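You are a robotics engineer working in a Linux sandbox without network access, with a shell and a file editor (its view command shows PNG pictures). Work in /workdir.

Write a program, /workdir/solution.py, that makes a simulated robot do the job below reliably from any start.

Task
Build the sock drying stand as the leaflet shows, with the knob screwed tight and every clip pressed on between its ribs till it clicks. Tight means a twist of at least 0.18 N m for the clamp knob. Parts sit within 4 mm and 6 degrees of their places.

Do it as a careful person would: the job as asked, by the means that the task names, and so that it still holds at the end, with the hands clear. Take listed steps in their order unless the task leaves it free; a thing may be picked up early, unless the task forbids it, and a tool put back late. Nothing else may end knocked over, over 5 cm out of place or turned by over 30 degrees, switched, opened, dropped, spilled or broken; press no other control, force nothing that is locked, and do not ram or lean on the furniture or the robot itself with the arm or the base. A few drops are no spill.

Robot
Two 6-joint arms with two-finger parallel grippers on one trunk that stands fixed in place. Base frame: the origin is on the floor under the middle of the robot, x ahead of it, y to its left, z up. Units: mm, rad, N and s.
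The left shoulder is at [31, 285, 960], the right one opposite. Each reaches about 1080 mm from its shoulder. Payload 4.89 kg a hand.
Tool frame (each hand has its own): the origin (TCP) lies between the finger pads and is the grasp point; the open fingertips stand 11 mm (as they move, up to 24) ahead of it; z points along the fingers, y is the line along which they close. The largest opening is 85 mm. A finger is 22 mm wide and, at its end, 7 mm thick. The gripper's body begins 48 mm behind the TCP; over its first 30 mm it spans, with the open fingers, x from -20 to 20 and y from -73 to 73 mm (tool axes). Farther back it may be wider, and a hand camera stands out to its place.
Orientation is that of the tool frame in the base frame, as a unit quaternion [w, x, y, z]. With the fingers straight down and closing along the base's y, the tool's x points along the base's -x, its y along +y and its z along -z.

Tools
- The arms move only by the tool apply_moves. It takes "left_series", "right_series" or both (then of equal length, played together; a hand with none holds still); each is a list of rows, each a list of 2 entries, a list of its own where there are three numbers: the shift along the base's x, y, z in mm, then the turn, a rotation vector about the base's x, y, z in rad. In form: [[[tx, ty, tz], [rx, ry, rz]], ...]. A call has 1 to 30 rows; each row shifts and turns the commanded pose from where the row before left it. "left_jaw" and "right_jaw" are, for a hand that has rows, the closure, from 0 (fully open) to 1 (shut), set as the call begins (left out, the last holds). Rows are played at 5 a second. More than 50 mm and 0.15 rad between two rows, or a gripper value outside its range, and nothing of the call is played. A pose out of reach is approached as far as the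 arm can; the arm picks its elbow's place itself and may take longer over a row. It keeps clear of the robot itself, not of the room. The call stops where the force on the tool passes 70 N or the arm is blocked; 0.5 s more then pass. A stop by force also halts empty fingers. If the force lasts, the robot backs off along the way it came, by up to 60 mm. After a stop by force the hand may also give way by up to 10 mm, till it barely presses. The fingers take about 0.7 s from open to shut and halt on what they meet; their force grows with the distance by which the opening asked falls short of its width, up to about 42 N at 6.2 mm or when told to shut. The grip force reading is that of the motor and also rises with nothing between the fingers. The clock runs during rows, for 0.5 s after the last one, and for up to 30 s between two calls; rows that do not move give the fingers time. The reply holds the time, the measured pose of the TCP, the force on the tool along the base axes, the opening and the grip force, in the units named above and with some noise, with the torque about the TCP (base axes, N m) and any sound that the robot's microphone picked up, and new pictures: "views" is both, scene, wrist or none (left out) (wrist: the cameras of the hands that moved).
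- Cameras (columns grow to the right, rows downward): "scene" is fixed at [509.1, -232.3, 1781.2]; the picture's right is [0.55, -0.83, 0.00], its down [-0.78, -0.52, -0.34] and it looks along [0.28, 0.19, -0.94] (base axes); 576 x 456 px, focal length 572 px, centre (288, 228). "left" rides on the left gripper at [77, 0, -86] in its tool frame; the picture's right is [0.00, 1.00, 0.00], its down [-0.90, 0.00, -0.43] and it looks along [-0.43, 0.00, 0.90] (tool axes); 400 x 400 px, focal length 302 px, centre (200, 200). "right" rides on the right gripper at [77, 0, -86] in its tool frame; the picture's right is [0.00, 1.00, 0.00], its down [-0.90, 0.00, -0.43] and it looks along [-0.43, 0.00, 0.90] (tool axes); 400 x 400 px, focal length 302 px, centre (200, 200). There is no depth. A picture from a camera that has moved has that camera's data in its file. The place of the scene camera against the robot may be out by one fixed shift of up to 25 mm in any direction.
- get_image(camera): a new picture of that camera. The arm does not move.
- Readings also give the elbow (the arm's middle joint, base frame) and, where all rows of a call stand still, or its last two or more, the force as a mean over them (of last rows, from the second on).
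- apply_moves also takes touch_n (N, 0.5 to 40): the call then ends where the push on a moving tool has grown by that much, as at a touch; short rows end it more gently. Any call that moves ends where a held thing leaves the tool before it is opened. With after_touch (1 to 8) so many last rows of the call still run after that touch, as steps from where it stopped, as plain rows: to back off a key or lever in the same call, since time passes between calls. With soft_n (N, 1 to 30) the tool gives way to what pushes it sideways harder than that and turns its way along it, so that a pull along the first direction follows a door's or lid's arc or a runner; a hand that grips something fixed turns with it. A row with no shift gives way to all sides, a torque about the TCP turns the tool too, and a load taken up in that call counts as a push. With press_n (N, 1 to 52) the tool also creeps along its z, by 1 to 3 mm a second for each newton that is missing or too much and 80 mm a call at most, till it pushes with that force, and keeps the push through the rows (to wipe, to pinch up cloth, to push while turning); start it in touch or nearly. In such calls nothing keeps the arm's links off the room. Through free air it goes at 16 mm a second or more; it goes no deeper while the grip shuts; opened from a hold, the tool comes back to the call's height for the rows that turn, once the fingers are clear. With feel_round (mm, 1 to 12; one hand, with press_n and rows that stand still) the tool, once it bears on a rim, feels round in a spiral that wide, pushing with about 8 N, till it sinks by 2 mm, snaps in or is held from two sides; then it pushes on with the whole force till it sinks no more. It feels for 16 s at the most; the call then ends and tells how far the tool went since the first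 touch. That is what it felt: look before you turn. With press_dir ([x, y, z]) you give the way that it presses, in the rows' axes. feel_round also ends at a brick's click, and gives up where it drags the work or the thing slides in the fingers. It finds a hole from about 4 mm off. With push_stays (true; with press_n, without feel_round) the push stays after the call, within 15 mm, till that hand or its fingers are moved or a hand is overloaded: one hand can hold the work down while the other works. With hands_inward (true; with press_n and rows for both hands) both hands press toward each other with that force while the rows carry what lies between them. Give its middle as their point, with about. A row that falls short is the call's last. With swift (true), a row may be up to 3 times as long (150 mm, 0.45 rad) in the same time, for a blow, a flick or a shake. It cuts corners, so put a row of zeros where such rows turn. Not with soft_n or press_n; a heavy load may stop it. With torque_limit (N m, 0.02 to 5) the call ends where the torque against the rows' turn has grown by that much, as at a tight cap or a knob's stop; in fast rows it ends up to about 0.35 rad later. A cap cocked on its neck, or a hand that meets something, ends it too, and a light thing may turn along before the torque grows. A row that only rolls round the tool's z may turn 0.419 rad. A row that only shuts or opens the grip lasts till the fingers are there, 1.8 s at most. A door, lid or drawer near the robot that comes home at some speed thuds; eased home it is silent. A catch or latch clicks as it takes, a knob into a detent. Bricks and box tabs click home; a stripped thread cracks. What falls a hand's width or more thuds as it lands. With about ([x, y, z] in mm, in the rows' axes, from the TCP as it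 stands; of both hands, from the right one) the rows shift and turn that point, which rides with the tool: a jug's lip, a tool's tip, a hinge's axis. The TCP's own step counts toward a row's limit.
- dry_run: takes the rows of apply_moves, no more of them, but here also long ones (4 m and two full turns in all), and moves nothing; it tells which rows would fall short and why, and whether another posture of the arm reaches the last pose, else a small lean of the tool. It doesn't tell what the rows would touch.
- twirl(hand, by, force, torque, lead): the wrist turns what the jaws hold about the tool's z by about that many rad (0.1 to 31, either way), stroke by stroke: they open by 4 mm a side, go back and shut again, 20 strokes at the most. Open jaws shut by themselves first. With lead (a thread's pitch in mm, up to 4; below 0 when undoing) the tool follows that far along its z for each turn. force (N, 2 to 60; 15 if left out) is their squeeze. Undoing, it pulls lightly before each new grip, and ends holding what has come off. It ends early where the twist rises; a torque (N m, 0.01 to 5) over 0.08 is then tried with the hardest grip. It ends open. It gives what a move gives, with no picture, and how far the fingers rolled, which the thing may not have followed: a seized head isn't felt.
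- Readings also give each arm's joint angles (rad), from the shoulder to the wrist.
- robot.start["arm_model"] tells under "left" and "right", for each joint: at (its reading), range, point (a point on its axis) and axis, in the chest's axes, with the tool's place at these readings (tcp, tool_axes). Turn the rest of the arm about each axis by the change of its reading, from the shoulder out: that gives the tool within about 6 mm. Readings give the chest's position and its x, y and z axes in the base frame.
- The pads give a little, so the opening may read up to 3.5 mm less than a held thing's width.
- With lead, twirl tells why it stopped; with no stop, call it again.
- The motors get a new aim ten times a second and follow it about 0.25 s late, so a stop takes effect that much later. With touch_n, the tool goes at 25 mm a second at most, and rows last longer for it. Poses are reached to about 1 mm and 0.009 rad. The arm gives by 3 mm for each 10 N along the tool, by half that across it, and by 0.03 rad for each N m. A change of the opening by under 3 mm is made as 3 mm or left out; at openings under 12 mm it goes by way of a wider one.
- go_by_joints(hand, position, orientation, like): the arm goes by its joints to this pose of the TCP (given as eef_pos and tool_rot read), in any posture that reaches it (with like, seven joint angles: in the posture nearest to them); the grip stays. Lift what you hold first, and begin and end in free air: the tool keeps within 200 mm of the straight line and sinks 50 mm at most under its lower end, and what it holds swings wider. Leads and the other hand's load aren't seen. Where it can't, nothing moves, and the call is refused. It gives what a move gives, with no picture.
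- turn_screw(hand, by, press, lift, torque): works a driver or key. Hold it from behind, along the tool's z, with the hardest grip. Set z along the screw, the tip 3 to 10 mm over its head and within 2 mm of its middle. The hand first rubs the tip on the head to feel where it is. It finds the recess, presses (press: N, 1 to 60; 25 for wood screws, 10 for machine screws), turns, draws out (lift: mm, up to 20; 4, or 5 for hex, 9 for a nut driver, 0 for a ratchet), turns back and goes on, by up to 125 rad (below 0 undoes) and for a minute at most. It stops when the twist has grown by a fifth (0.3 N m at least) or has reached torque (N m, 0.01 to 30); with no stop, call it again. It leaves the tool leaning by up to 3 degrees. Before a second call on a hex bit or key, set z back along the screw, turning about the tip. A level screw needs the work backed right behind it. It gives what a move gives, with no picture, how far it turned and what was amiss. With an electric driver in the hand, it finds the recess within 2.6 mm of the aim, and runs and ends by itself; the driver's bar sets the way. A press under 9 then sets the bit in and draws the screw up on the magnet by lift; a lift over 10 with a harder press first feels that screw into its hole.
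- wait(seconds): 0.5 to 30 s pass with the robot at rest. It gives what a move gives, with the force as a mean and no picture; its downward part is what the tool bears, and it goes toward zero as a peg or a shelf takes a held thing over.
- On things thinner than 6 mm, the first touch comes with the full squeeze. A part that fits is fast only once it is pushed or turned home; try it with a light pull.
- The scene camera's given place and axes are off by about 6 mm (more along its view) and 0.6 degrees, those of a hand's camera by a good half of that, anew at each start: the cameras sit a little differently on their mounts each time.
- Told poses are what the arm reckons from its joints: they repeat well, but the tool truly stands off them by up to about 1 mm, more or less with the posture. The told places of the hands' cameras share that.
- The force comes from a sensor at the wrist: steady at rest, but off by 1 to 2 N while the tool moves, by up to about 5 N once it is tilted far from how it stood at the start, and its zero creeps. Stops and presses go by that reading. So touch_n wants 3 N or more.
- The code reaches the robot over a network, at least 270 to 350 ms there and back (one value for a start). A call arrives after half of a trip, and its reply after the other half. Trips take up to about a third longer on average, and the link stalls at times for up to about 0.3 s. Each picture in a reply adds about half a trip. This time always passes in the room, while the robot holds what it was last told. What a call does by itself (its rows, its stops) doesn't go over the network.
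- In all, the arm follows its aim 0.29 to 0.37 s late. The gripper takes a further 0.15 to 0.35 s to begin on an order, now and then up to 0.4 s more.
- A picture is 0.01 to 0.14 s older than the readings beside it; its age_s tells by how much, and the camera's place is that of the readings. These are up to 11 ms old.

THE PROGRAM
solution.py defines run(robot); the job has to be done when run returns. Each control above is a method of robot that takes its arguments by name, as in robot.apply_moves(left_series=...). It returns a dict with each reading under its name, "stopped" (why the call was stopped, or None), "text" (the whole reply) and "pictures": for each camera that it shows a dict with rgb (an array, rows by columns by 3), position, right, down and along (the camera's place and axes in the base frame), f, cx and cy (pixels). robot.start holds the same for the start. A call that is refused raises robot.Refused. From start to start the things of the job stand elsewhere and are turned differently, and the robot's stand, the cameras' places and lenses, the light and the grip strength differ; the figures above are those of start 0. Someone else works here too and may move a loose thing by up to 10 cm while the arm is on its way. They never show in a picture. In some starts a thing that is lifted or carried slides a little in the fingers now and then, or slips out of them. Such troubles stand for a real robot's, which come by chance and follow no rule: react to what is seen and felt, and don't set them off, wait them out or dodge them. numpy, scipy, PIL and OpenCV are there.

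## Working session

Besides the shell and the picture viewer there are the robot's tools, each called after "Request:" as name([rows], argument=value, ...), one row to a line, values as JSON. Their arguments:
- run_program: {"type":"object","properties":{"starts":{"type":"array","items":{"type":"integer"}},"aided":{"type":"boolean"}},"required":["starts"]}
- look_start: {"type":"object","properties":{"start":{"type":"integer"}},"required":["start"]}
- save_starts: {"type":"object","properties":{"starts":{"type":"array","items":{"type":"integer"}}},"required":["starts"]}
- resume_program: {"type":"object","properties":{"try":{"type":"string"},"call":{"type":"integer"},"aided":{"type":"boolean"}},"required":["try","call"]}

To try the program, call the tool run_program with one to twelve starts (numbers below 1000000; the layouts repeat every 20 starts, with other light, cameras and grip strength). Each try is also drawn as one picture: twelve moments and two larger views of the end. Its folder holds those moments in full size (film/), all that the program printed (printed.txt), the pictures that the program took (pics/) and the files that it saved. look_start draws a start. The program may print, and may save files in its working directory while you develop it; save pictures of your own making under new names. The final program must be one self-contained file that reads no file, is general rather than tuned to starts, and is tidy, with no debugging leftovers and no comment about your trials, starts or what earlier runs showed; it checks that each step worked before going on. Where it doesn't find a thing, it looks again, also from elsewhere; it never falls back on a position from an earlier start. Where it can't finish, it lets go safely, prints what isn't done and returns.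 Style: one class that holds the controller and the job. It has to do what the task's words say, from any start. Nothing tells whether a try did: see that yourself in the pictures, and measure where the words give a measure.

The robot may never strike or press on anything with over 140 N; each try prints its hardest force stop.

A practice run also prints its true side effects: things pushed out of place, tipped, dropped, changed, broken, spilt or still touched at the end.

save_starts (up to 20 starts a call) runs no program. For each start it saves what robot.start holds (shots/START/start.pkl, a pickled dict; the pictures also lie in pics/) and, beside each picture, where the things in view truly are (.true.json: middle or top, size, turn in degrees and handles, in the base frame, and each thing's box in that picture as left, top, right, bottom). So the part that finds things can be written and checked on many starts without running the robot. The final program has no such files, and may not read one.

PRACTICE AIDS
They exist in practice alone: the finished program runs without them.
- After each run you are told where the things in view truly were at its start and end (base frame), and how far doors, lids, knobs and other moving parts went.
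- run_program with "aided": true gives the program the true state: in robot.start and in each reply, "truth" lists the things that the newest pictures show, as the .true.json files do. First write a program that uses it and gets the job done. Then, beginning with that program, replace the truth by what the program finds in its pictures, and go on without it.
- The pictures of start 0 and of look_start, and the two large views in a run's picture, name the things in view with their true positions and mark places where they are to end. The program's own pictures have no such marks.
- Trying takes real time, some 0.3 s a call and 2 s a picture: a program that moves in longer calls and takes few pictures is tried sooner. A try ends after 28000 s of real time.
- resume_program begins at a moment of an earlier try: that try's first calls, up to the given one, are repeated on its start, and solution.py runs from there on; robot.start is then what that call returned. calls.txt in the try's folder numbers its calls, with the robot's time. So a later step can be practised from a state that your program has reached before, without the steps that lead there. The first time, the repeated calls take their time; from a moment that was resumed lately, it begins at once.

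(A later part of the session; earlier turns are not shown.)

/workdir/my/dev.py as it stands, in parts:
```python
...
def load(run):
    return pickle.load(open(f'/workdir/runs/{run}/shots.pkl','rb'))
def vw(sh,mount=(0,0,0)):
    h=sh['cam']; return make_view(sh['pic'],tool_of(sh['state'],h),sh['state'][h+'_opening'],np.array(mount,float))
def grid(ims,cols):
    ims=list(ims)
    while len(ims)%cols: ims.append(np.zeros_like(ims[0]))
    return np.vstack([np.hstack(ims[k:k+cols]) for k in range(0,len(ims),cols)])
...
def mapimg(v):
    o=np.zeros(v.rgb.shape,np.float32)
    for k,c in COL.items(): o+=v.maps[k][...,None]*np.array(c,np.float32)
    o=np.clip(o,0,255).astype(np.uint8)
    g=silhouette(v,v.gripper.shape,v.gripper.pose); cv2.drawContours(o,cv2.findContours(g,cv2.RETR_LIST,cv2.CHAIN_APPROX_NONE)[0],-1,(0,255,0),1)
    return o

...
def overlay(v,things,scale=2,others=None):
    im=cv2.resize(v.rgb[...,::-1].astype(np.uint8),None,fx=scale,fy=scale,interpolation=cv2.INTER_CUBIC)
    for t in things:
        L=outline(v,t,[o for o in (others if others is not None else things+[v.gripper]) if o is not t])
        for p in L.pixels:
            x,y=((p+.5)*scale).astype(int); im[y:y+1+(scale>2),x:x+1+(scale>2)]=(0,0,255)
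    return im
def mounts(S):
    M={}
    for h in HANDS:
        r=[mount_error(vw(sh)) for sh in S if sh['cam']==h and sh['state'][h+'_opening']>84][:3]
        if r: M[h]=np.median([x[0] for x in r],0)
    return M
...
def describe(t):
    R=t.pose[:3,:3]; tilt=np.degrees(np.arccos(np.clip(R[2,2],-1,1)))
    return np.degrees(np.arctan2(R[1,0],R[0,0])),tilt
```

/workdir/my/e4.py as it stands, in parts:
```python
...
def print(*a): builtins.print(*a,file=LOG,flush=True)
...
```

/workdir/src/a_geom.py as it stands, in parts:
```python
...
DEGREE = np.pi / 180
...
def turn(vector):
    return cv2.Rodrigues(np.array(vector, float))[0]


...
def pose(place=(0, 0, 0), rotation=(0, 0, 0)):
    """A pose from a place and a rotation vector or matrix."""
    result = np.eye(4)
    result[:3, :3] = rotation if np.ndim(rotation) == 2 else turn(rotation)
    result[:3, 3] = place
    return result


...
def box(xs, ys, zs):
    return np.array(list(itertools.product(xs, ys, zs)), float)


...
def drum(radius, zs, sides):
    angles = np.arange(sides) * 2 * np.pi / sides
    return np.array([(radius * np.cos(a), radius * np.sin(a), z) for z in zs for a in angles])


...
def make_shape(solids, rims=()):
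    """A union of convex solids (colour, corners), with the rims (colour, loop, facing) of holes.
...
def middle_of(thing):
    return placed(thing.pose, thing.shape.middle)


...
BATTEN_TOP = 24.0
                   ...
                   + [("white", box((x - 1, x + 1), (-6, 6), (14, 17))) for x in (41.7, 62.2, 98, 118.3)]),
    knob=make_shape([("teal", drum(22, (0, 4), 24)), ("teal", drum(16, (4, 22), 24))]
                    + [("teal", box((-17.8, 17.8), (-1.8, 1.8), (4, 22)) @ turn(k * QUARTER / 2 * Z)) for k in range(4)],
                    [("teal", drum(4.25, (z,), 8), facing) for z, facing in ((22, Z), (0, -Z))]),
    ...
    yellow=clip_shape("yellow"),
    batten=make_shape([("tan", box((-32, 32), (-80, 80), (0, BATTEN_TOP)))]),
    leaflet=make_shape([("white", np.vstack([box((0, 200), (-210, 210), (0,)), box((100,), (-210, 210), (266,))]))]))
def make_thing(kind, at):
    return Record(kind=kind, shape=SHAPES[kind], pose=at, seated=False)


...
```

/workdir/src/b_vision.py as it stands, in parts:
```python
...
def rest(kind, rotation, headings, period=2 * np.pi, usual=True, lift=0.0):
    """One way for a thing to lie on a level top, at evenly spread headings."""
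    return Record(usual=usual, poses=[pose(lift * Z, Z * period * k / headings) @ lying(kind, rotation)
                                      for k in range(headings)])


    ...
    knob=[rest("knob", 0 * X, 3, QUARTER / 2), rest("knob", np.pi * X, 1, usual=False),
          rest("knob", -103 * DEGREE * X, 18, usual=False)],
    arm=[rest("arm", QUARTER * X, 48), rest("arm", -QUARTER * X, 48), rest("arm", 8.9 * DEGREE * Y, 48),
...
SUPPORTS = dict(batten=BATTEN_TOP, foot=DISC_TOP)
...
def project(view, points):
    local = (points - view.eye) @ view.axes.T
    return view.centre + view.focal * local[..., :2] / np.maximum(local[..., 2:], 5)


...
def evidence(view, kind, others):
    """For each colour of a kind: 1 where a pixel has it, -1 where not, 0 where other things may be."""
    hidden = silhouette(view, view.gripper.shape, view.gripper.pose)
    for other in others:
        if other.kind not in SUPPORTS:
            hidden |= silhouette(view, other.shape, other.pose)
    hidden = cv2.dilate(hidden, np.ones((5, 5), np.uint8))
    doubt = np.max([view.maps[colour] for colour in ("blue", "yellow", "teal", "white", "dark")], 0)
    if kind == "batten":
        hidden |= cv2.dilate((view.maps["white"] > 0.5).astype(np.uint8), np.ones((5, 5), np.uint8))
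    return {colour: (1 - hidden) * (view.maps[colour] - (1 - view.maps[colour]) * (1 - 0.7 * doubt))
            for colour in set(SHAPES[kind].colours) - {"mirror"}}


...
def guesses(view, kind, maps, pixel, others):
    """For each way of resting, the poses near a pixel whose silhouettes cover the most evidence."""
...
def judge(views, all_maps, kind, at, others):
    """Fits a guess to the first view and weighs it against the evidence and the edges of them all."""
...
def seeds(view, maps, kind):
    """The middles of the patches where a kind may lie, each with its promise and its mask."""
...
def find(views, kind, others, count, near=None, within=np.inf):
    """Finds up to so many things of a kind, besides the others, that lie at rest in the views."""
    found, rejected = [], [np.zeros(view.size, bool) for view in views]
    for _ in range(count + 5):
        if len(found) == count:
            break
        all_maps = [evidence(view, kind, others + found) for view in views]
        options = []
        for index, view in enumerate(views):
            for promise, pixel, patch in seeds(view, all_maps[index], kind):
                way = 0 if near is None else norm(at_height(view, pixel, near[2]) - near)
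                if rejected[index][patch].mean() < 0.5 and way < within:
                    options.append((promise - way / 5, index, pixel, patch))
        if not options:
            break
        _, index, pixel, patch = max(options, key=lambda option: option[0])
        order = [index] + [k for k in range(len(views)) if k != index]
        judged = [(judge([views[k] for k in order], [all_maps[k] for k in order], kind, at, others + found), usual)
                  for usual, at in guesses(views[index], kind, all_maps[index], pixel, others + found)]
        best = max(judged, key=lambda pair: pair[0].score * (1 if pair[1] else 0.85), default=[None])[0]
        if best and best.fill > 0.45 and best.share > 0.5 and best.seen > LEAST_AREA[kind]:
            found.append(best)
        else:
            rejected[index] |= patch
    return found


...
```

```bash
cd /workdir; cat my/dev.py; echo ------; cat tmp/t3.py; echo ------; cat tmp/t6.py; echo ------; cat my/base.py; echo -----; cat my/e4.py
```

```text
import sys,glob,pickle,time
exec(''.join(open(f).read() for f in sorted(glob.glob('/workdir/src/[ab]_*.py'))))
def tool_of(st,h):
    q=st[h+'_tool_rot']; return pose(st[h+'_eef_pos'],Rotation.from_quat([*q[1:],q[0]]).as_matrix())
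def load(run):
    return pickle.load(open(f'/workdir/runs/{run}/shots.pkl','rb'))
def vw(sh,mount=(0,0,0)):
    h=sh['cam']; return make_view(sh['pic'],tool_of(sh['state'],h),sh['state'][h+'_opening'],np.array(mount,float))
def grid(ims,cols):
    ims=list(ims)
    while len(ims)%cols: ims.append(np.zeros_like(ims[0]))
    return np.vstack([np.hstack(ims[k:k+cols]) for k in range(0,len(ims),cols)])
COL=dict(blue=(255,0,0),teal=(200,200,0),yellow=(0,255,255),white=(255,255,255),grey=(160,60,160),tan=(0,70,160))
def mapimg(v):
    o=np.zeros(v.rgb.shape,np.float32)
    for k,c in COL.items(): o+=v.maps[k][...,None]*np.array(c,np.float32)
    o=np.clip(o,0,255).astype(np.uint8)
    g=silhouette(v,v.gripper.shape,v.gripper.pose); cv2.drawContours(o,cv2.findContours(g,cv2.RETR_LIST,cv2.CHAIN_APPROX_NONE)[0],-1,(0,255,0),1)
    return o

def truth_of(S):
    out={}
    for sh in S:
        T=sh['truth']; T=T['things'] if isinstance(T,dict) else T
        for t in T or []: out[(t['name'],tuple(np.round(np.array(t['centre'])/8)))]=t
    return list(out.values())
def kind_of(t): return t['name'].split()[0] if 'clip' in t['name'] else t['name'].split()[-1]
def overlay(v,things,scale=2,others=None):
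    im=cv2.resize(v.rgb[...,::-1].astype(np.uint8),None,fx=scale,fy=scale,interpolation=cv2.INTER_CUBIC)
    for t in things:
        L=outline(v,t,[o for o in (others if others is not None else things+[v.gripper]) if o is not t])
        for p in L.pixels:
            x,y=((p+.5)*scale).astype(int); im[y:y+1+(scale>2),x:x+1+(scale>2)]=(0,0,255)
    return im
def mounts(S):
    M={}
    for h in HANDS:
        r=[mount_error(vw(sh)) for sh in S if sh['cam']==h and sh['state'][h+'_opening']>84][:3]
        if r: M[h]=np.median([x[0] for x in r],0)
    return M
COUNT=dict(foot=1,batten=1,hub=1,pole=1,knob=1,arm=4,blue=4,yellow=4)
def describe(t):
    R=t.pose[:3,:3]; tilt=np.degrees(np.arccos(np.clip(R[2,2],-1,1)))
    return np.degrees(np.arctan2(R[1,0],R[0,0])),tilt
------
exec(open('/workdir/my/dev.py').read())
ims=[]; E={}
for s in [int(a) for a in sys.argv[1:]]:
    S=load(f'008_start{s}')[:6]; t0=time.time(); M=mounts(S); V=[vw(sh,M[sh['cam']]) for sh in S]
    lf=find_leaflet(V); things=[lf]; t1=time.time()
    for k,n in COUNT.items(): things+=find(V,k,things,n)
    msg=f'{s} t {t1-t0:.1f} {time.time()-t1:.1f} leaf {lf.pose[:2,3].round()} {describe(lf)[0]:.0f}'
    for tr in truth_of(S):
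        k=kind_of(tr); c=[t for t in things if t.kind==k]
        if not c: msg+=f' | MISSING {k}'; continue
        mid=lambda t: middle_of(t) if k!='arm' else placed(t.pose,(62,0,-2))
        t=min(c,key=lambda t:norm(mid(t)-tr['centre'])); e=mid(t)-tr['centre']; yaw,tilt=describe(t)
        per={'foot':90,'hub':90,'arm':360}.get(k,180); dy=(yaw-tr['yaw']+per/2)%per-per/2 if k in('foot','hub','arm') or tr['tilt']<5 and k!='knob' else 0
        E.setdefault(k,[]).append([*e,dy,t.fill,t.share])
        if norm(e)>6 or abs(dy)>5 or abs(tilt-tr['tilt'])>4 or t.fill<.6 or t.share<.7: msg+=f"\n    {k} {tr['centre']} e{e.round()} dy {dy:.0f} tilt {tilt:.0f}/{tr['tilt']} fill {t.fill:.2f} sh {t.share:.2f}"
    print(msg,[t.kind for t in things].count('batten'))
    ims+=[overlay(V[i],things,1.6) for i in (3,0,2)]
for k,e in E.items(): print(k,np.mean(e,0).round(2),np.std(e,0).round(2))
cv2.imwrite('/workdir/tmp/a.png',grid(ims[:6],3))
------
exec(open('/workdir/my/dev.py').read())
S=load('003_start0'); M=mounts(S); ims=[]
def show(v,t,sc):
    im=overlay(v,[t],sc); u=(project(v,middle_of(t))*sc).astype(int)
    ims.append(np.pad(im,((240,240),(240,240),(0,0)))[u[1]:u[1]+480,u[0]:u[0]+480])
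for i,k in ((8,'knob'),(11,'pole'),(12,'pole'),(13,'arm'),(14,'arm')):
    v=vw(S[i],M[S[i]['cam']]); oth=[make_thing('batten',pose((867,323,740),Z*np.radians(-94)))]
    f=find([v],k,oth,1)
    if not f: print(k,'none'); ims.append(cv2.resize(mapimg(v),(480,480))); continue
    t=f[0]; print(k,middle_of(t).round(1),np.round(describe(t),1),round(t.fill,2),round(t.share,2))
    show(v,t,{'pole':1.2,'arm':2}.get(k,4))
for s,i in ((29,4),(37,4)):
    S=load(f'008_start{s}')[:6]; M=mounts(S); V=[vw(sh,M[sh['cam']]) for sh in S]
    for t in find(V,'batten',[],1): print(middle_of(t).round(1),describe(t),t.fill,t.share); show(V[i],t,3)
S=load(f'008_start21')[:6]; M=mounts(S); V=[vw(sh,M[sh['cam']]) for sh in S]; v=V[4];k='arm'; maps=evidence(v,k,[]); px=project(v,np.array([1094,392,746.]))
print([(round(a,1),b.round()) for a,b,c in seeds(v,maps,k)],px)
for u,at in guesses(v,k,maps,px,[]):
    t=judge([v],[maps],k,at,[]); print('    ',middle_of(t).round(),np.round(describe(t)),round(t.score),round(t.fill,2),round(t.share,2),round(t.seen))
cv2.imwrite('/workdir/tmp/a.png',grid(ims,4))
------
import numpy as np, cv2, pickle
from scipy.spatial.transform import Rotation as Rot
def q2R(q): return Rot.from_quat([q[1],q[2],q[3],q[0]]).as_matrix()
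def R2q(R):
    q=Rot.from_matrix(R).as_quat(); return [float(q[3]),float(q[0]),float(q[1]),float(q[2])]
def rv(v): return Rot.from_rotvec(v).as_matrix()
def rz(a): return rv([0,0,a])
def unit(v): v=np.asarray(v,float); return v/np.linalg.norm(v)
DOWN=np.diag([-1.,1,-1])
CAM_P=np.array([77.,0,-86]); 
CAM_R=np.array([[0,1,0],[-.9028,0,-.43],[-.43,0,.9028]]).T
def cam_pose(pos,target,camdown):
    a=unit(np.array(target,float)-pos); d=unit(np.array(camdown,float)-a*np.dot(a,camdown)); r=np.cross(d,a)
    R=np.array([r,d,a]).T@CAM_R.T
    R=Rot.from_matrix(R).as_matrix()
    return np.array(pos,float)-R@CAM_P,R
class C:
    def __init__(s,robot):
        s.r=robot; s.last=robot.start; s.shots=[]
    def pose(s,h): return np.array(s.last[h+'_eef_pos']),q2R(s.last[h+'_tool_rot'])
    def call(s,name,**k):
        s.last=getattr(s.r,name)(**k); return s.last
    def move(s,h,p,R=None,step=45,ang=.14,jaw=None,tail=0,**k):
        p0,R0=s.pose(h)
        if R is None: R=R0
        d=np.array(p,float)-p0; w=Rot.from_matrix(R@R0.T).as_rotvec()
        n=max(1,int(np.ceil(max(np.linalg.norm(d)/step,np.linalg.norm(w)/ang))))
        rows=[[list(map(float,d/n)),list(map(float,w/n))]]*n+[[[0,0,0],[0,0,0]]]*tail
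        if jaw is not None: k[h+'_jaw']=jaw
        while rows:
            r=s.call('apply_moves',**{h+'_series':rows[:30]},**k); rows=rows[30:]
            if r['stopped']: print('stopped',r['stopped']); break
        return r
    def snap(s,c,tag=''):
        r=s.r.get_image(camera=c); 
        s.shots.append(dict(tag=tag,cam=c,pic=r['pictures'][c],truth=r.get('truth'),state={k:v for k,v in s.last.items() if k not in('pictures',)}))
        return r['pictures'][c]
    def save(s): pickle.dump(s.shots,open('shots.pkl','wb'))
def ry(a): return rv([0,a,0])
def frame(z,y):
    z=unit(z); y=unit(np.array(y,float)-z*np.dot(z,y)); return np.array([np.cross(y,z),y,z]).T
def jaw(w): return float(np.clip(1-w/85,0,1))
class X(C):
    def rep(s,h,tag):
        r=s.last
        extra=[l for l in r['text'].split('\n') if not l.startswith(('left_','right_','chest','time_s')) and 'joints allow' not in l]
        print(tag,'t',r['time_s'],'p',r[h+'_eef_pos'],'F',r[h+'_contact_force'],'T',r[h+'_wrist_torque'],'op',r[h+'_opening'],'g',r[h+'_grasp_force'],r['stopped'],extra)
    def still(s,h,n=3,j=None,**k):
        if j is not None: k[h+'_jaw']=j
        return s.call('apply_moves',**{h+'_series':[[[0,0,0],[0,0,0]]]*n},**k)
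    def go(s,h,p,R=None,**k):
        s.move(h,p,R,tail=2,**k); return s.move(h,p,R,tail=1)
    def truth(s,name,cam='scene'):
        T=s.r.get_image(camera=cam)['truth']
        T=T['things'] if isinstance(T,dict) else T
        L=[t for t in T if name in t['name']]
        print('  truth',[(t['name'],t['centre'],t['yaw'],t['tilt']) for t in L]); return L
-----
import builtins
LOG=open('log.txt','w')
def print(*a): builtins.print(*a,file=LOG,flush=True)
def run(robot):
    c=X(robot); D=np.radians; ez=np.array([0,0,1.])
    def rep(h,tag):
        c.last['stopped']=(c.last['stopped'] or '')[:0]; c.rep(h,tag)
    def see(h,name,tag):
        c.snap(h,tag); T=c.shots[-1]['truth']; T=T['things'] if isinstance(T,dict) else T
        L=[t for t in T if name in t['name'] and t['centre'][2]>850]
        print('  truth',tag,[(t['name'],t['centre'],t['yaw'],t['tilt']) for t in T if t['centre'][2]>850 or 'foot' in t['name']]); return L
    def insert(h,p,R,depth,tag):
        c.move(h,p+[0,0,3],R,tail=1); 
        c.move(h,p-[0,0,depth+4],R,step=4,touch_n=4); rep(h,tag+' touch'); print(c.pose(h)[0]-p)
        if c.pose(h)[0][2]>p[2]-depth/2:
            c.still(h,5,press_n=10,press_dir=[0,0,-1],feel_round=3); rep(h,'feel'); print(c.pose(h)[0]-p)
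    h='left'; fy=-104
    a=D(70); u=np.array([np.cos(a),np.sin(a),0]); w=np.cross([0,0,1],u)
    P=np.array([678,381,753.]); g=P+u*(-10)+ez*14
    z=unit(-ez-u); R=frame(z,w)
    if R[2,0]<0: R=frame(z,-w)
    c.move(h,g+ez*60,R,jaw=jaw(45)); c.move(h,g,R,tail=1); c.still(h,1,1); rep(h,'grip')
    g,R=c.pose(h)
    c.move(h,g+[0,0,170],R)
    O=np.array([w,np.cross(u,w),u]).T
    Rg=O.T@R; pg=O.T@(g-(P-u*115.5)); pg[0]=0
    O2=max((rz(D(fy+90*k)) for k in range(4)),key=lambda O2:(O2@Rg)[:,2]@unit([.7,-.7,0])); R2=O2@Rg
    F=np.array([764,12,784.])
    c.move(h,F+O2@pg+ez*50,R2); c.snap(h,'pole')
    insert(h,F+O2@pg,R2,32,'pole')
    c.still(h,1,jaw(50))
    p,R=c.pose(h); c.move(h,p-R[:,2]*70); c.move(h,[720,350,1000],rz(D(-106))@DOWN)
    h='right'
    R=rz(D(-8))@DOWN; H=np.array([688,-158,764.])
    c.move(h,H+[0,0,90],R,jaw=0); c.snap(h,'hub'); c.move(h,H+[0,0,4],R,tail=1); c.still(h,1,1); rep(h,'hub')
    g,R=c.pose(h); off=g-H
    R=rz(D(-14))@DOWN
    c.move(h,[700,-100,1030],R); c.move(h,[790,5,1030],R); T=see(h,'pole','hub held')[0]['centre']; top=983.5
    c.move(h,[T[0],T[1],1020],R)
    insert(h,np.array([T[0],T[1],top-30+24+off[2]]),R,23,'hub')
    c.still(h,1,0); p,R=c.pose(h); c.move(h,p+[0,0,70]); c.move(h,[700,-294,1000],DOWN)
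    h='left'
    for A,k in (([825,379],2),([868,366],0),([912,354],1)):
        a=D(-106); u=np.array([np.cos(a),np.sin(a),0]); w=np.cross(ez,u)
        A=np.array(A+[764.]); peg=A-u*62
        g=A-u*32+ez*(24+1.5)
        R=rz(a)@DOWN
        if k==0: c.move(h,[800,350,1000],DOWN)
        c.move(h,g+[0,0,50],R,jaw=jaw(30)); c.move(h,g,R,tail=1); c.still(h,1,1); g,R=c.pose(h)
        c.move(h,g+[0,0,60],R)
        O=rz(a); pg=O.T@(g-peg); Rg=O.T@R; pg[1]=0
        O2=rz(D(fy+90*k))
        c.move(h,[770,250,1030],rz(D(0 if k==2 else -60))@DOWN)
        c.move(h,np.array([764,12,954.])+O2@[20,0,45]+O2@pg,O2@Rg)
        H=np.array(see(h,'hub','arm')[0]['centre'])+[0,0,12]
        insert(h,H+O2@[20,0,20]+O2@pg,O2@Rg,20,'arm')
        c.still(h,1,jaw(30)); p,R=c.pose(h); c.move(h,p+[0,0,45]); c.move(h,[780,250,1030])
    c.move(h,[600,350,1000],DOWN)
    h='right'
    K=np.array([732,-294,740.]); R=rz(D(104-90))@DOWN
    c.move(h,K+ez*100,R,jaw=jaw(55)); c.snap(h,'knob'); c.move(h,K+ez*30,R,tail=1); c.still(h,1,1); rep(h,'knob'); off=c.pose(h)[0][2]-740
    c.move(h,[700,-200,1040],R); c.move(h,[764,12,1040],R)
    H=np.array(see(h,'hub','knob')[0]['centre']); H[:2]+=(H[:2]-[764,12])*.2
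    p=np.array([H[0],H[1],983+off])
    c.move(h,p+ez*3,R,tail=1); c.move(h,p-ez*18,R,step=3,touch_n=4); rep(h,'knob touch'); print(c.pose(h)[0]-p); see(h,'knob','knob touch')
    c.still(h,3,press_n=8,feel_round=3); rep(h,'feel'); print(c.pose(h)[0]-p); see(h,'knob','knob feel')
    for i in range(4):
        r=c.call('twirl',hand=h,by=20,force=25,torque=0.25,lead=1.25); rep(h,'twirl'); print(c.pose(h)[0]-p, r['right_joint angles']); see(h,'knob','twirl')
        if any(s in r['text'] for s in ('twist',)) and c.pose(h)[0][2]-p[2]<-10: break
    c.still(h,1,jaw(55)); p,R=c.pose(h); c.move(h,p+ez*50); c.move(h,p+ez*50,rz(D(-14))@DOWN); arms=see(h,'stand arm','built')
    H=np.array([t for t in c.shots[-1]['truth'] if 'hub' in t['name']][0]['centre'])
    for (x,y,yaw),r0,ad in (((802,-316,-59),72,-104),((843,-263,-71),128,-104)):
        R=rz(D(yaw))@DOWN; g=np.array([x,y,793+24-15.])
        c.move(h,[750,-250,1040]); c.move(h,g+ez*60,R,jaw=jaw(40)); c.snap(h,'clip'); c.move(h,g,R,tail=1); c.still(h,1,1); rep(h,'clip'); off=c.pose(h)[0][2]-788
        R=rz(D(ad))@DOWN; u=rz(D(ad))[:,0]
        c.move(h,[770,-250,1060],R); q=H+u*r0; q[2]=968+off
        c.move(h,q+ez*60,R); H=np.array(see(h,'hub','clip above')[0]['centre']); q=H+u*r0; q[2]=968+off
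        c.move(h,q+ez*20,R,tail=1); c.move(h,q-ez*4,R,step=2,touch_n=4); rep(h,'clip touch'); print(c.pose(h)[0]-q); see(h,'clip','clip touch')
        if r0==72:
            c.still(h,3,press_n=12); rep(h,'press'); print(c.pose(h)[0]-q)
        c.still(h,1,jaw(36)); p,R=c.pose(h); c.move(h,p+ez*25); c.still(h,1,1); see(h,'clip','released')
        c.move(h,p+ez*5,R,step=3,touch_n=4); rep(h,'top touch'); print(c.pose(h)[0]-q)
        for f in (10,16,22,30,40):
            r=c.still(h,2,press_n=f); rep(h,'press %d'%f); print(c.pose(h)[0]-q)
            if 'click' in r['text']: break
        see(h,'clip','pressed')
        c.move(h,c.pose(h)[0]+ez*50); see(h,'clip','after')
    c.save()
```

View /workdir/start0/pics/000_scene.png

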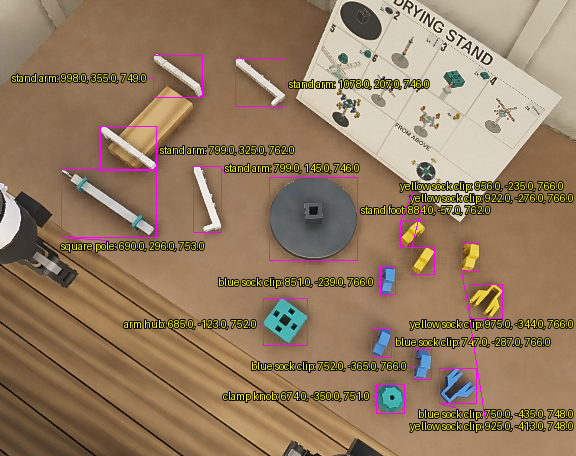

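```bash
cd /workdir; cat > tmp/t7.py <<'EOF'
exec(open('/workdir/my/dev.py').read())
S=load('003_start0'); M=mounts(S); ims=[]
def show(v,t,sc):
    im=overlay(v,[t],sc); u=np.clip((project(v,middle_of(t))*sc).astype(int),0,int(400*sc)-1)
    ims.append(np.pad(im,((240,240),(240,240),(0,0)))[u[1]:u[1]+480,u[0]:u[0]+480])
v=vw(S[8],M[S[8]['cam']]); k='knob'; maps=evidence(v,k,[])
px=project(v,np.array([674,-350,751.]))
for u,at in guesses(v,k,maps,px,[]):
    t=judge([v],[maps],k,at,[]); print('    ',u,middle_of(t).round(),np.round(describe(t)),round(t.score),round(t.fill,2),round(t.share,2),round(t.seen))
    show(v,t,5)
ims=ims[:4]
while len(ims)<4: ims.append(np.zeros((480,480,3),np.uint8))
for s,i in ((29,4),(37,4),(20,4),(21,4)):
    S=load(f'008_start{s}')[:6]; M=mounts(S); V=[vw(sh,M[sh['cam']]) for sh in S]
    for t in find(V,'batten',[],1): print(middle_of(t).round(1),describe(t),t.fill,t.share); show(V[i],t,3)
cv2.imwrite('/workdir/tmp/a.png',grid(ims,4))
EOF
python3 tmp/t7.py
```

```text
     True [ 674. -351.  751.] [17.  0.] 670 0.99 0.48 1412
     True [ 674. -349.  751.] [31.  0.] 540 0.98 0.39 1413
     True [ 673. -351.  751.] [2. 0.] 397 0.98 0.29 1409
     False [ 668. -350.  751.] [  2. 180.] 914 0.96 0.6 1598
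     False [ 670. -351.  760.] [-77. 103.] 301 0.91 0.25 1345
     False [ 670. -349.  760.] [-118.  103.] 329 0.9 0.28 1314
[865.1 477.8 752. ] (np.float64(90.2150809481682), np.float64(0.0005367242441964414)) 0.998770339535362 0.702025773479472
[ 622.9 -623.3  752. ] (np.float64(-0.0029482642837336927), np.float64(2.0437136995341064e-05)) 0.5477898604021376 0.8363870376099674
[875.  323.4 752. ] (np.float64(86.28269136194895), np.float64(0.0006666211924984865)) 0.9728473378361564 0.6518855402547982
[863.9 323.4 752. ] (np.float64(85.91068912849929), np.float64(0.0011420635546451749)) 0.907393820433309 0.6448055345516225
```

View /workdir/tmp/a.png

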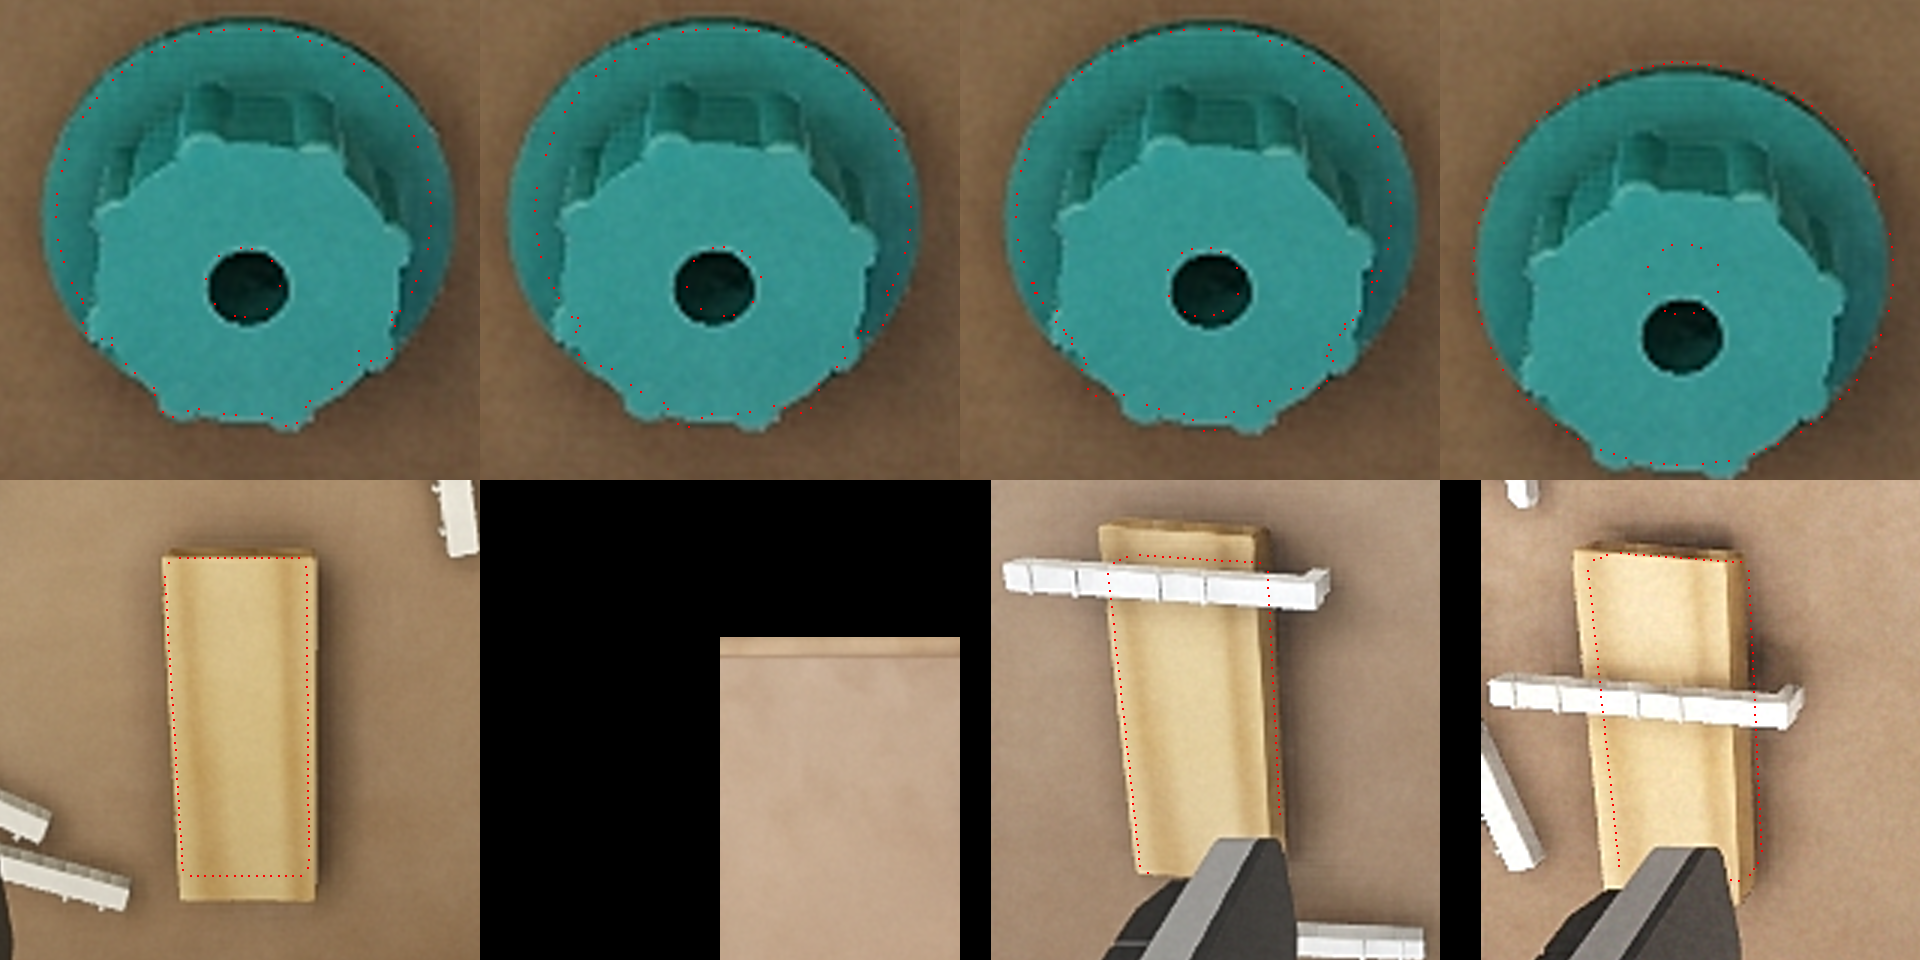

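```bash
cd /workdir; python3 - <<'EOF'
import json,glob
d=json.load(open(glob.glob('shots/0/pics/*scene*.true.json')[0]))
T=d['things'] if isinstance(d,dict) else d
for t in T: print({k:v for k,v in t.items() if k!='box'})
EOF
cat > tmp/t7.py <<'EOF'
exec(open('/workdir/my/dev.py').read())
S=load('003_start0'); M=mounts(S); ims=[]
v=vw(S[8],M[S[8]['cam']]); k='knob'
for R in (23,23.5,24,24.5):
  for r,rib in ((16,17.8),(16.5,18.3),(17,19)):
    SHAPES['knob']=make_shape([("teal", drum(R, (0, 4), 24)), ("teal", drum(r, (4, 22), 24))]
                    + [("teal", box((-rib, rib), (-1.8, 1.8), (4, 22)) @ turn(k * QUARTER / 2 * Z)) for k in range(4)],
                    [("teal", drum(4.25, (z,), 8), facing) for z, facing in ((22, Z), (0, -Z))])
    t=make_thing('knob',pose((674,-350,740),Z*0.3)); r_=fit(v,t,[v.gripper],ON_TABLE); print(R,r,round(r_.share,2),r_.pose[:3,3].round(1))
for s,i in ((29,4),):
    S=load(f'008_start{s}')[:6]; M=mounts(S); V=[vw(sh,M[sh['cam']]) for sh in S]
    for w in (34,35,36):
        for l in (85,86,88,90):
            SHAPES['batten']=make_shape([("tan", box((-w, w), (-l, l), (0, BATTEN_TOP)))])
            t=make_thing('batten',pose((870,478,740),Z*1.574)); o=[]
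            for v in V[0::2]:
                r_=fit(v,t,[v.gripper],ON_TABLE); o.append((round(r_.share,2),r_.pose[:2,3].round(1)))
            print(w,l,o)
EOF
python3 tmp/t7.py
```

```text
{'name': 'stand foot', 'centre': [884.0, -57.0, 762.0], 'size': [170.0, 170.0, 44.0], 'yaw': -145.0, 'tilt': 0, 'foot_top_z': [740.0, 784.0]}
{'name': 'square pole', 'centre': [690.0, 296.0, 753.0], 'size': [26.0, 26.0, 231.0], 'yaw': 89.0, 'tilt': 90, 'foot_top_z': [740.0, 766.0]}
{'name': 'arm hub', 'centre': [685.0, -123.0, 752.0], 'size': [58.0, 58.0, 24.0], 'yaw': 87.0, 'tilt': 0, 'foot_top_z': [740.0, 764.0]}
{'name': 'stand arm', 'centre': [799.0, 325.0, 762.0], 'size': [136.0, 12.0, 37.0], 'yaw': -94.0, 'tilt': 0, 'foot_top_z': [744.0, 781.0]}
{'name': 'stand arm', 'centre': [799.0, 145.0, 746.0], 'size': [136.0, 12.0, 37.0], 'yaw': 54.0, 'tilt': 90, 'foot_top_z': [740.0, 752.0]}
{'name': 'stand arm', 'centre': [1078.0, 207.0, 746.0], 'size': [136.0, 12.0, 37.0], 'yaw': 80.0, 'tilt': 90, 'foot_top_z': [740.0, 752.0]}
{'name': 'stand arm', 'centre': [998.0, 355.0, 749.0], 'size': [136.0, 12.0, 37.0], 'yaw': 81.0, 'tilt': 9, 'foot_top_z': [720.0, 778.0]}
{'name': 'clamp knob', 'centre': [674.0, -350.0, 751.0], 'size': [48.0, 48.0, 22.0], 'yaw': 107.0, 'tilt': 0, 'foot_top_z': [740.0, 762.0]}
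{'name': 'blue sock clip', 'centre': [851.0, -239.0, 766.0], 'size': [16.0, 46.0, 53.0], 'yaw': -65.0, 'tilt': 0, 'foot_top_z': [740.0, 793.0]}
{'name': 'blue sock clip', 'centre': [747.0, -287.0, 766.0], 'size': [16.0, 46.0, 53.0], 'yaw': -81.0, 'tilt': 0, 'foot_top_z': [740.0, 793.0]}
{'name': 'blue sock clip', 'centre': [752.0, -365.0, 766.0], 'size': [16.0, 46.0, 53.0], 'yaw': -68.0, 'tilt': 0, 'foot_top_z': [740.0, 793.0]}
{'name': 'blue sock clip', 'centre': [750.0, -435.0, 748.0], 'size': [16.0, 46.0, 53.0], 'yaw': -6.0, 'tilt': 90, 'foot_top_z': [740.0, 756.0]}
{'name': 'yellow sock clip', 'centre': [922.0, -276.0, 766.0], 'size': [16.0, 46.0, 53.0], 'yaw': -92.0, 'tilt': 0, 'foot_top_z': [740.0, 793.0]}
{'name': 'yellow sock clip', 'centre': [956.0, -235.0, 766.0], 'size': [16.0, 46.0, 53.0], 'yaw': -107.0, 'tilt': 0, 'foot_top_z': [740.0, 793.0]}
{'name': 'yellow sock clip', 'centre': [975.0, -344.0, 766.0], 'size': [16.0, 46.0, 53.0], 'yaw': -67.0, 'tilt': 0, 'foot_top_z': [740.0, 793.0]}
{'name': 'yellow sock clip', 'centre': [925.0, -413.0, 748.0], 'size': [16.0, 46.0, 53.0], 'yaw': -178.0, 'tilt': 90, 'foot_top_z': [740.0, 756.0]}
23 16 0.68 [ 674.3 -350.5  740. ]
23 16.5 0.61 [ 674.  -350.2  740. ]
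23 17 0.58 [ 673.6 -350.2  740. ]
23.5 16 0.84 [ 674.7 -350.1  740. ]
23.5 16.5 0.85 [ 674.4 -350.1  740. ]
23.5 17 0.73 [ 674.2 -350.1  740. ]
24 16 0.92 [ 674.9 -350.   740. ]
24 16.5 0.94 [ 674.5 -350.   740. ]
24 17 0.87 [ 674.4 -349.9  740. ]
24.5 16 0.93 [ 674.7 -349.9  740. ]
24.5 16.5 0.96 [ 674.6 -349.9  740. ]
24.5 17 0.93 [ 674.5 -349.9  740. ]
34 85 [(0.0, array([870., 478.])), (np.float64(0.87), array([865.9, 479.9])), (np.float64(0.94), array([871. , 479.3]))]
34 86 [(0.0, array([870., 478.])), (np.float64(0.87), array([866.9, 479.9])), (np.float64(0.99), array([872. , 479.3]))]
34 88 [(0.0, array([870., 478.])), (np.float64(0.89), array([869.3, 479.7])), (np.float64(0.95), array([872.1, 479.2]))]
34 90 [(0.0, array([870., 478.])), (np.float64(0.97), array([870.6, 479.9])), (np.float64(0.9), array([870.5, 479.2]))]
35 85 [(0.0, array([870., 478.])), (np.float64(0.86), array([865.5, 479.4])), (np.float64(0.89), array([870. , 479.3]))]
35 86 [(0.0, array([870., 478.])), (np.float64(0.85), array([866.5, 479.4])), (np.float64(0.97), array([871.8, 479.3]))]
35 88 [(0.0, array([870., 478.])), (np.float64(0.85), array([868.9, 479.4])), (np.float64(0.99), array([872.3, 479.3]))]
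35 90 [(0.0, array([870., 478.])), (np.float64(0.96), array([870.5, 479.4])), (np.float64(0.97), array([870.2, 479.3]))]
36 85 [(0.0, array([870., 478.])), (np.float64(0.82), array([865. , 479.2])), (np.float64(0.85), array([869. , 479.3]))]
36 86 [(0.0, array([870., 478.])), (np.float64(0.84), array([866. , 479.2])), (np.float64(0.86), array([870.6, 479.4]))]
36 88 [(0.0, array([870., 478.])), (np.float64(0.83), array([868.2, 479.2])), (np.float64(0.99), array([872.2, 479.3]))]
36 90 [(0.0, array([870., 478.])), (np.float64(0.95), array([870.3, 479.2])), (np.float64(0.99), array([870.4, 479.4]))]
```

```bash
cd /workdir; python3 - <<'EOF'
import re
p='src/a_geom.py'; s=open(p).read()
s=s.replace('drum(22, (0, 4), 24)), ("teal", drum(16, (4, 22), 24))','drum(24.2, (0, 4), 24)), ("teal", drum(16.3, (4, 22), 24))').replace('box((-17.8, 17.8), (-1.8, 1.8)','box((-18, 18), (-1.8, 1.8)')
s=s.replace('box((-32, 32), (-80, 80), (0, BATTEN_TOP))','box((-35, 35), (-90, 90), (0, BATTEN_TOP))')
open(p,'w').write(s)
p='src/b_vision.py'; s=open(p).read()
s=s.replace('rest("knob", -103 * DEGREE * X','rest("knob", -109 * DEGREE * X')
s=s.replace('''("blue", "yellow", "teal", "white", "dark")], 0)
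''','''("blue", "yellow", "teal", "white", "steel", "dark")], 0)
''')
s=s.replace('if best and best.fill > 0.45 and','if best and best.fill > (0.7 if kind in SUPPORTS else 0.35) and')
open(p,'w').write(s)
EOF
python3 tmp/t3.py 20 21 22 23 24 25 26 27 29 32 34 37
```

```text
20 t 0.4 4.4 leaf [1070.  -92.] -8 1
21 t 0.4 4.8 leaf [1051.  -41.] 2
    arm [1094.0, 392.0, 746.0] e[10.  1.  0.] dy -3 tilt 90/90 fill 0.47 sh 0.61 1
22 t 0.3 4.2 leaf [1084.   92.] -8 1
23 t 0.3 4.6 leaf [1100.    2.] 13
    foot [851.0, 27.0, 762.0] e[-2. -2. -0.] dy 24 tilt 0/0 fill 0.96 sh 0.86
    pole [704.0, 412.0, 753.0] e[  1. -21.  -0.] dy 0 tilt 90/90 fill 0.82 sh 0.89 1
24 t 0.3 4.8 leaf [1018.   14.] 0 1
25 t 0.3 4.4 leaf [1079.  -27.] -6 1
26 t 0.4 5.9 leaf [1037.    0.] 1
    foot [742.0, 38.0, 762.0] e[ 1.  3. -0.] dy -7 tilt 0/0 fill 0.98 sh 0.89 1
27 t 0.3 5.0 leaf [1029.  -76.] 1 1
29 t 0.3 4.2 leaf [1049.   21.] 3
    foot [902.0, 94.0, 762.0] e[-1. -2. -0.] dy 5 tilt 0/0 fill 0.97 sh 0.97 1
32 t 0.3 5.1 leaf [1078.   61.] 8
    foot [740.0, -21.0, 762.0] e[-0.  0. -0.] dy -6 tilt 0/0 fill 0.97 sh 0.90 1
34 t 0.3 4.5 leaf [1070.    7.] -1 1
37 t 0.4 5.8 leaf [1026.  116.] 3 1
foot [-0.03  0.47 -0.    0.01  0.97  0.9 ] [2.37 1.6  0.   7.93 0.01 0.04]
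pole [-0.18 -0.9  -0.    0.    0.94  0.97] [1.62 6.05 0.   0.   0.04 0.03]
hub [-0.25  0.26 -0.   -0.17  0.96  0.98] [1.67 0.96 0.   0.44 0.01 0.02]
arm [ 0.16  0.69 -0.01 -0.18  0.92  0.94] [2.6  1.44 0.06 0.53 0.09 0.07]
knob [-0.21  0.57 -0.    0.    0.99  0.97] [1.37 1.31 0.   0.   0.   0.02]
blue [ 0.27  0.2   0.35 -0.04  0.98  0.92] [1.64 1.1  0.23 0.49 0.02 0.04]
yellow [ 0.42  0.04  0.39 -0.18  0.96  0.88] [2.04 1.29 0.21 0.94 0.06 0.05]
```

```bash
cd /workdir; cat > tmp/t7.py <<'EOF'
exec(open('/workdir/my/dev.py').read())
ims=[]
def show(v,t,sc):
    im=overlay(v,[t],sc); u=np.clip((project(v,middle_of(t))*sc).astype(int),0,int(400*sc)-1)
    ims.append(np.pad(im,((240,240),(240,240),(0,0)))[u[1]:u[1]+480,u[0]:u[0]+480])
S=load('008_start23')[:6]; M=mounts(S); V=[vw(sh,M[sh['cam']]) for sh in S]; k='pole'
am=[evidence(v,k,[]) for v in V]
for i in (2,4):
    v=V[i]; px=project(v,np.array([704,412,753.]))
    for pr,p,pa in seeds(v,am[i],k):
        if norm(p-px)>40: continue
        order=[i]+[j for j in range(6) if j!=i]
        for u,at in guesses(v,k,am[i],p,[]):
            t=judge([V[j] for j in order],[am[j] for j in order],k,at,[]); print(i,round(pr,1),middle_of(t).round(),t.pose[:3,2].round(2),round(t.score),round(t.fill,2),round(t.share,2),round(t.seen))
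            show(v,t,2.4)
    ims.append(cv2.resize(mapimg(v),(480,480)))
cv2.imwrite('/workdir/tmp/a.png',grid(ims,3))
EOF
python3 tmp/t7.py
```

```text
2 2.4 [702. 412. 753.] [-0.14  0.99 -0.  ] 8236 0.94 0.96 4510
2 2.4 [705. 391. 753.] [ 0.14 -0.99  0.  ] 8362 0.82 0.89 4408
4 2.3 [700. 414. 753.] [-0.14  0.99  0.  ] 8235 0.94 0.96 4602
4 2.3 [703. 394. 753.] [ 0.14 -0.99 -0.  ] 6810 0.85 0.88 4653
```

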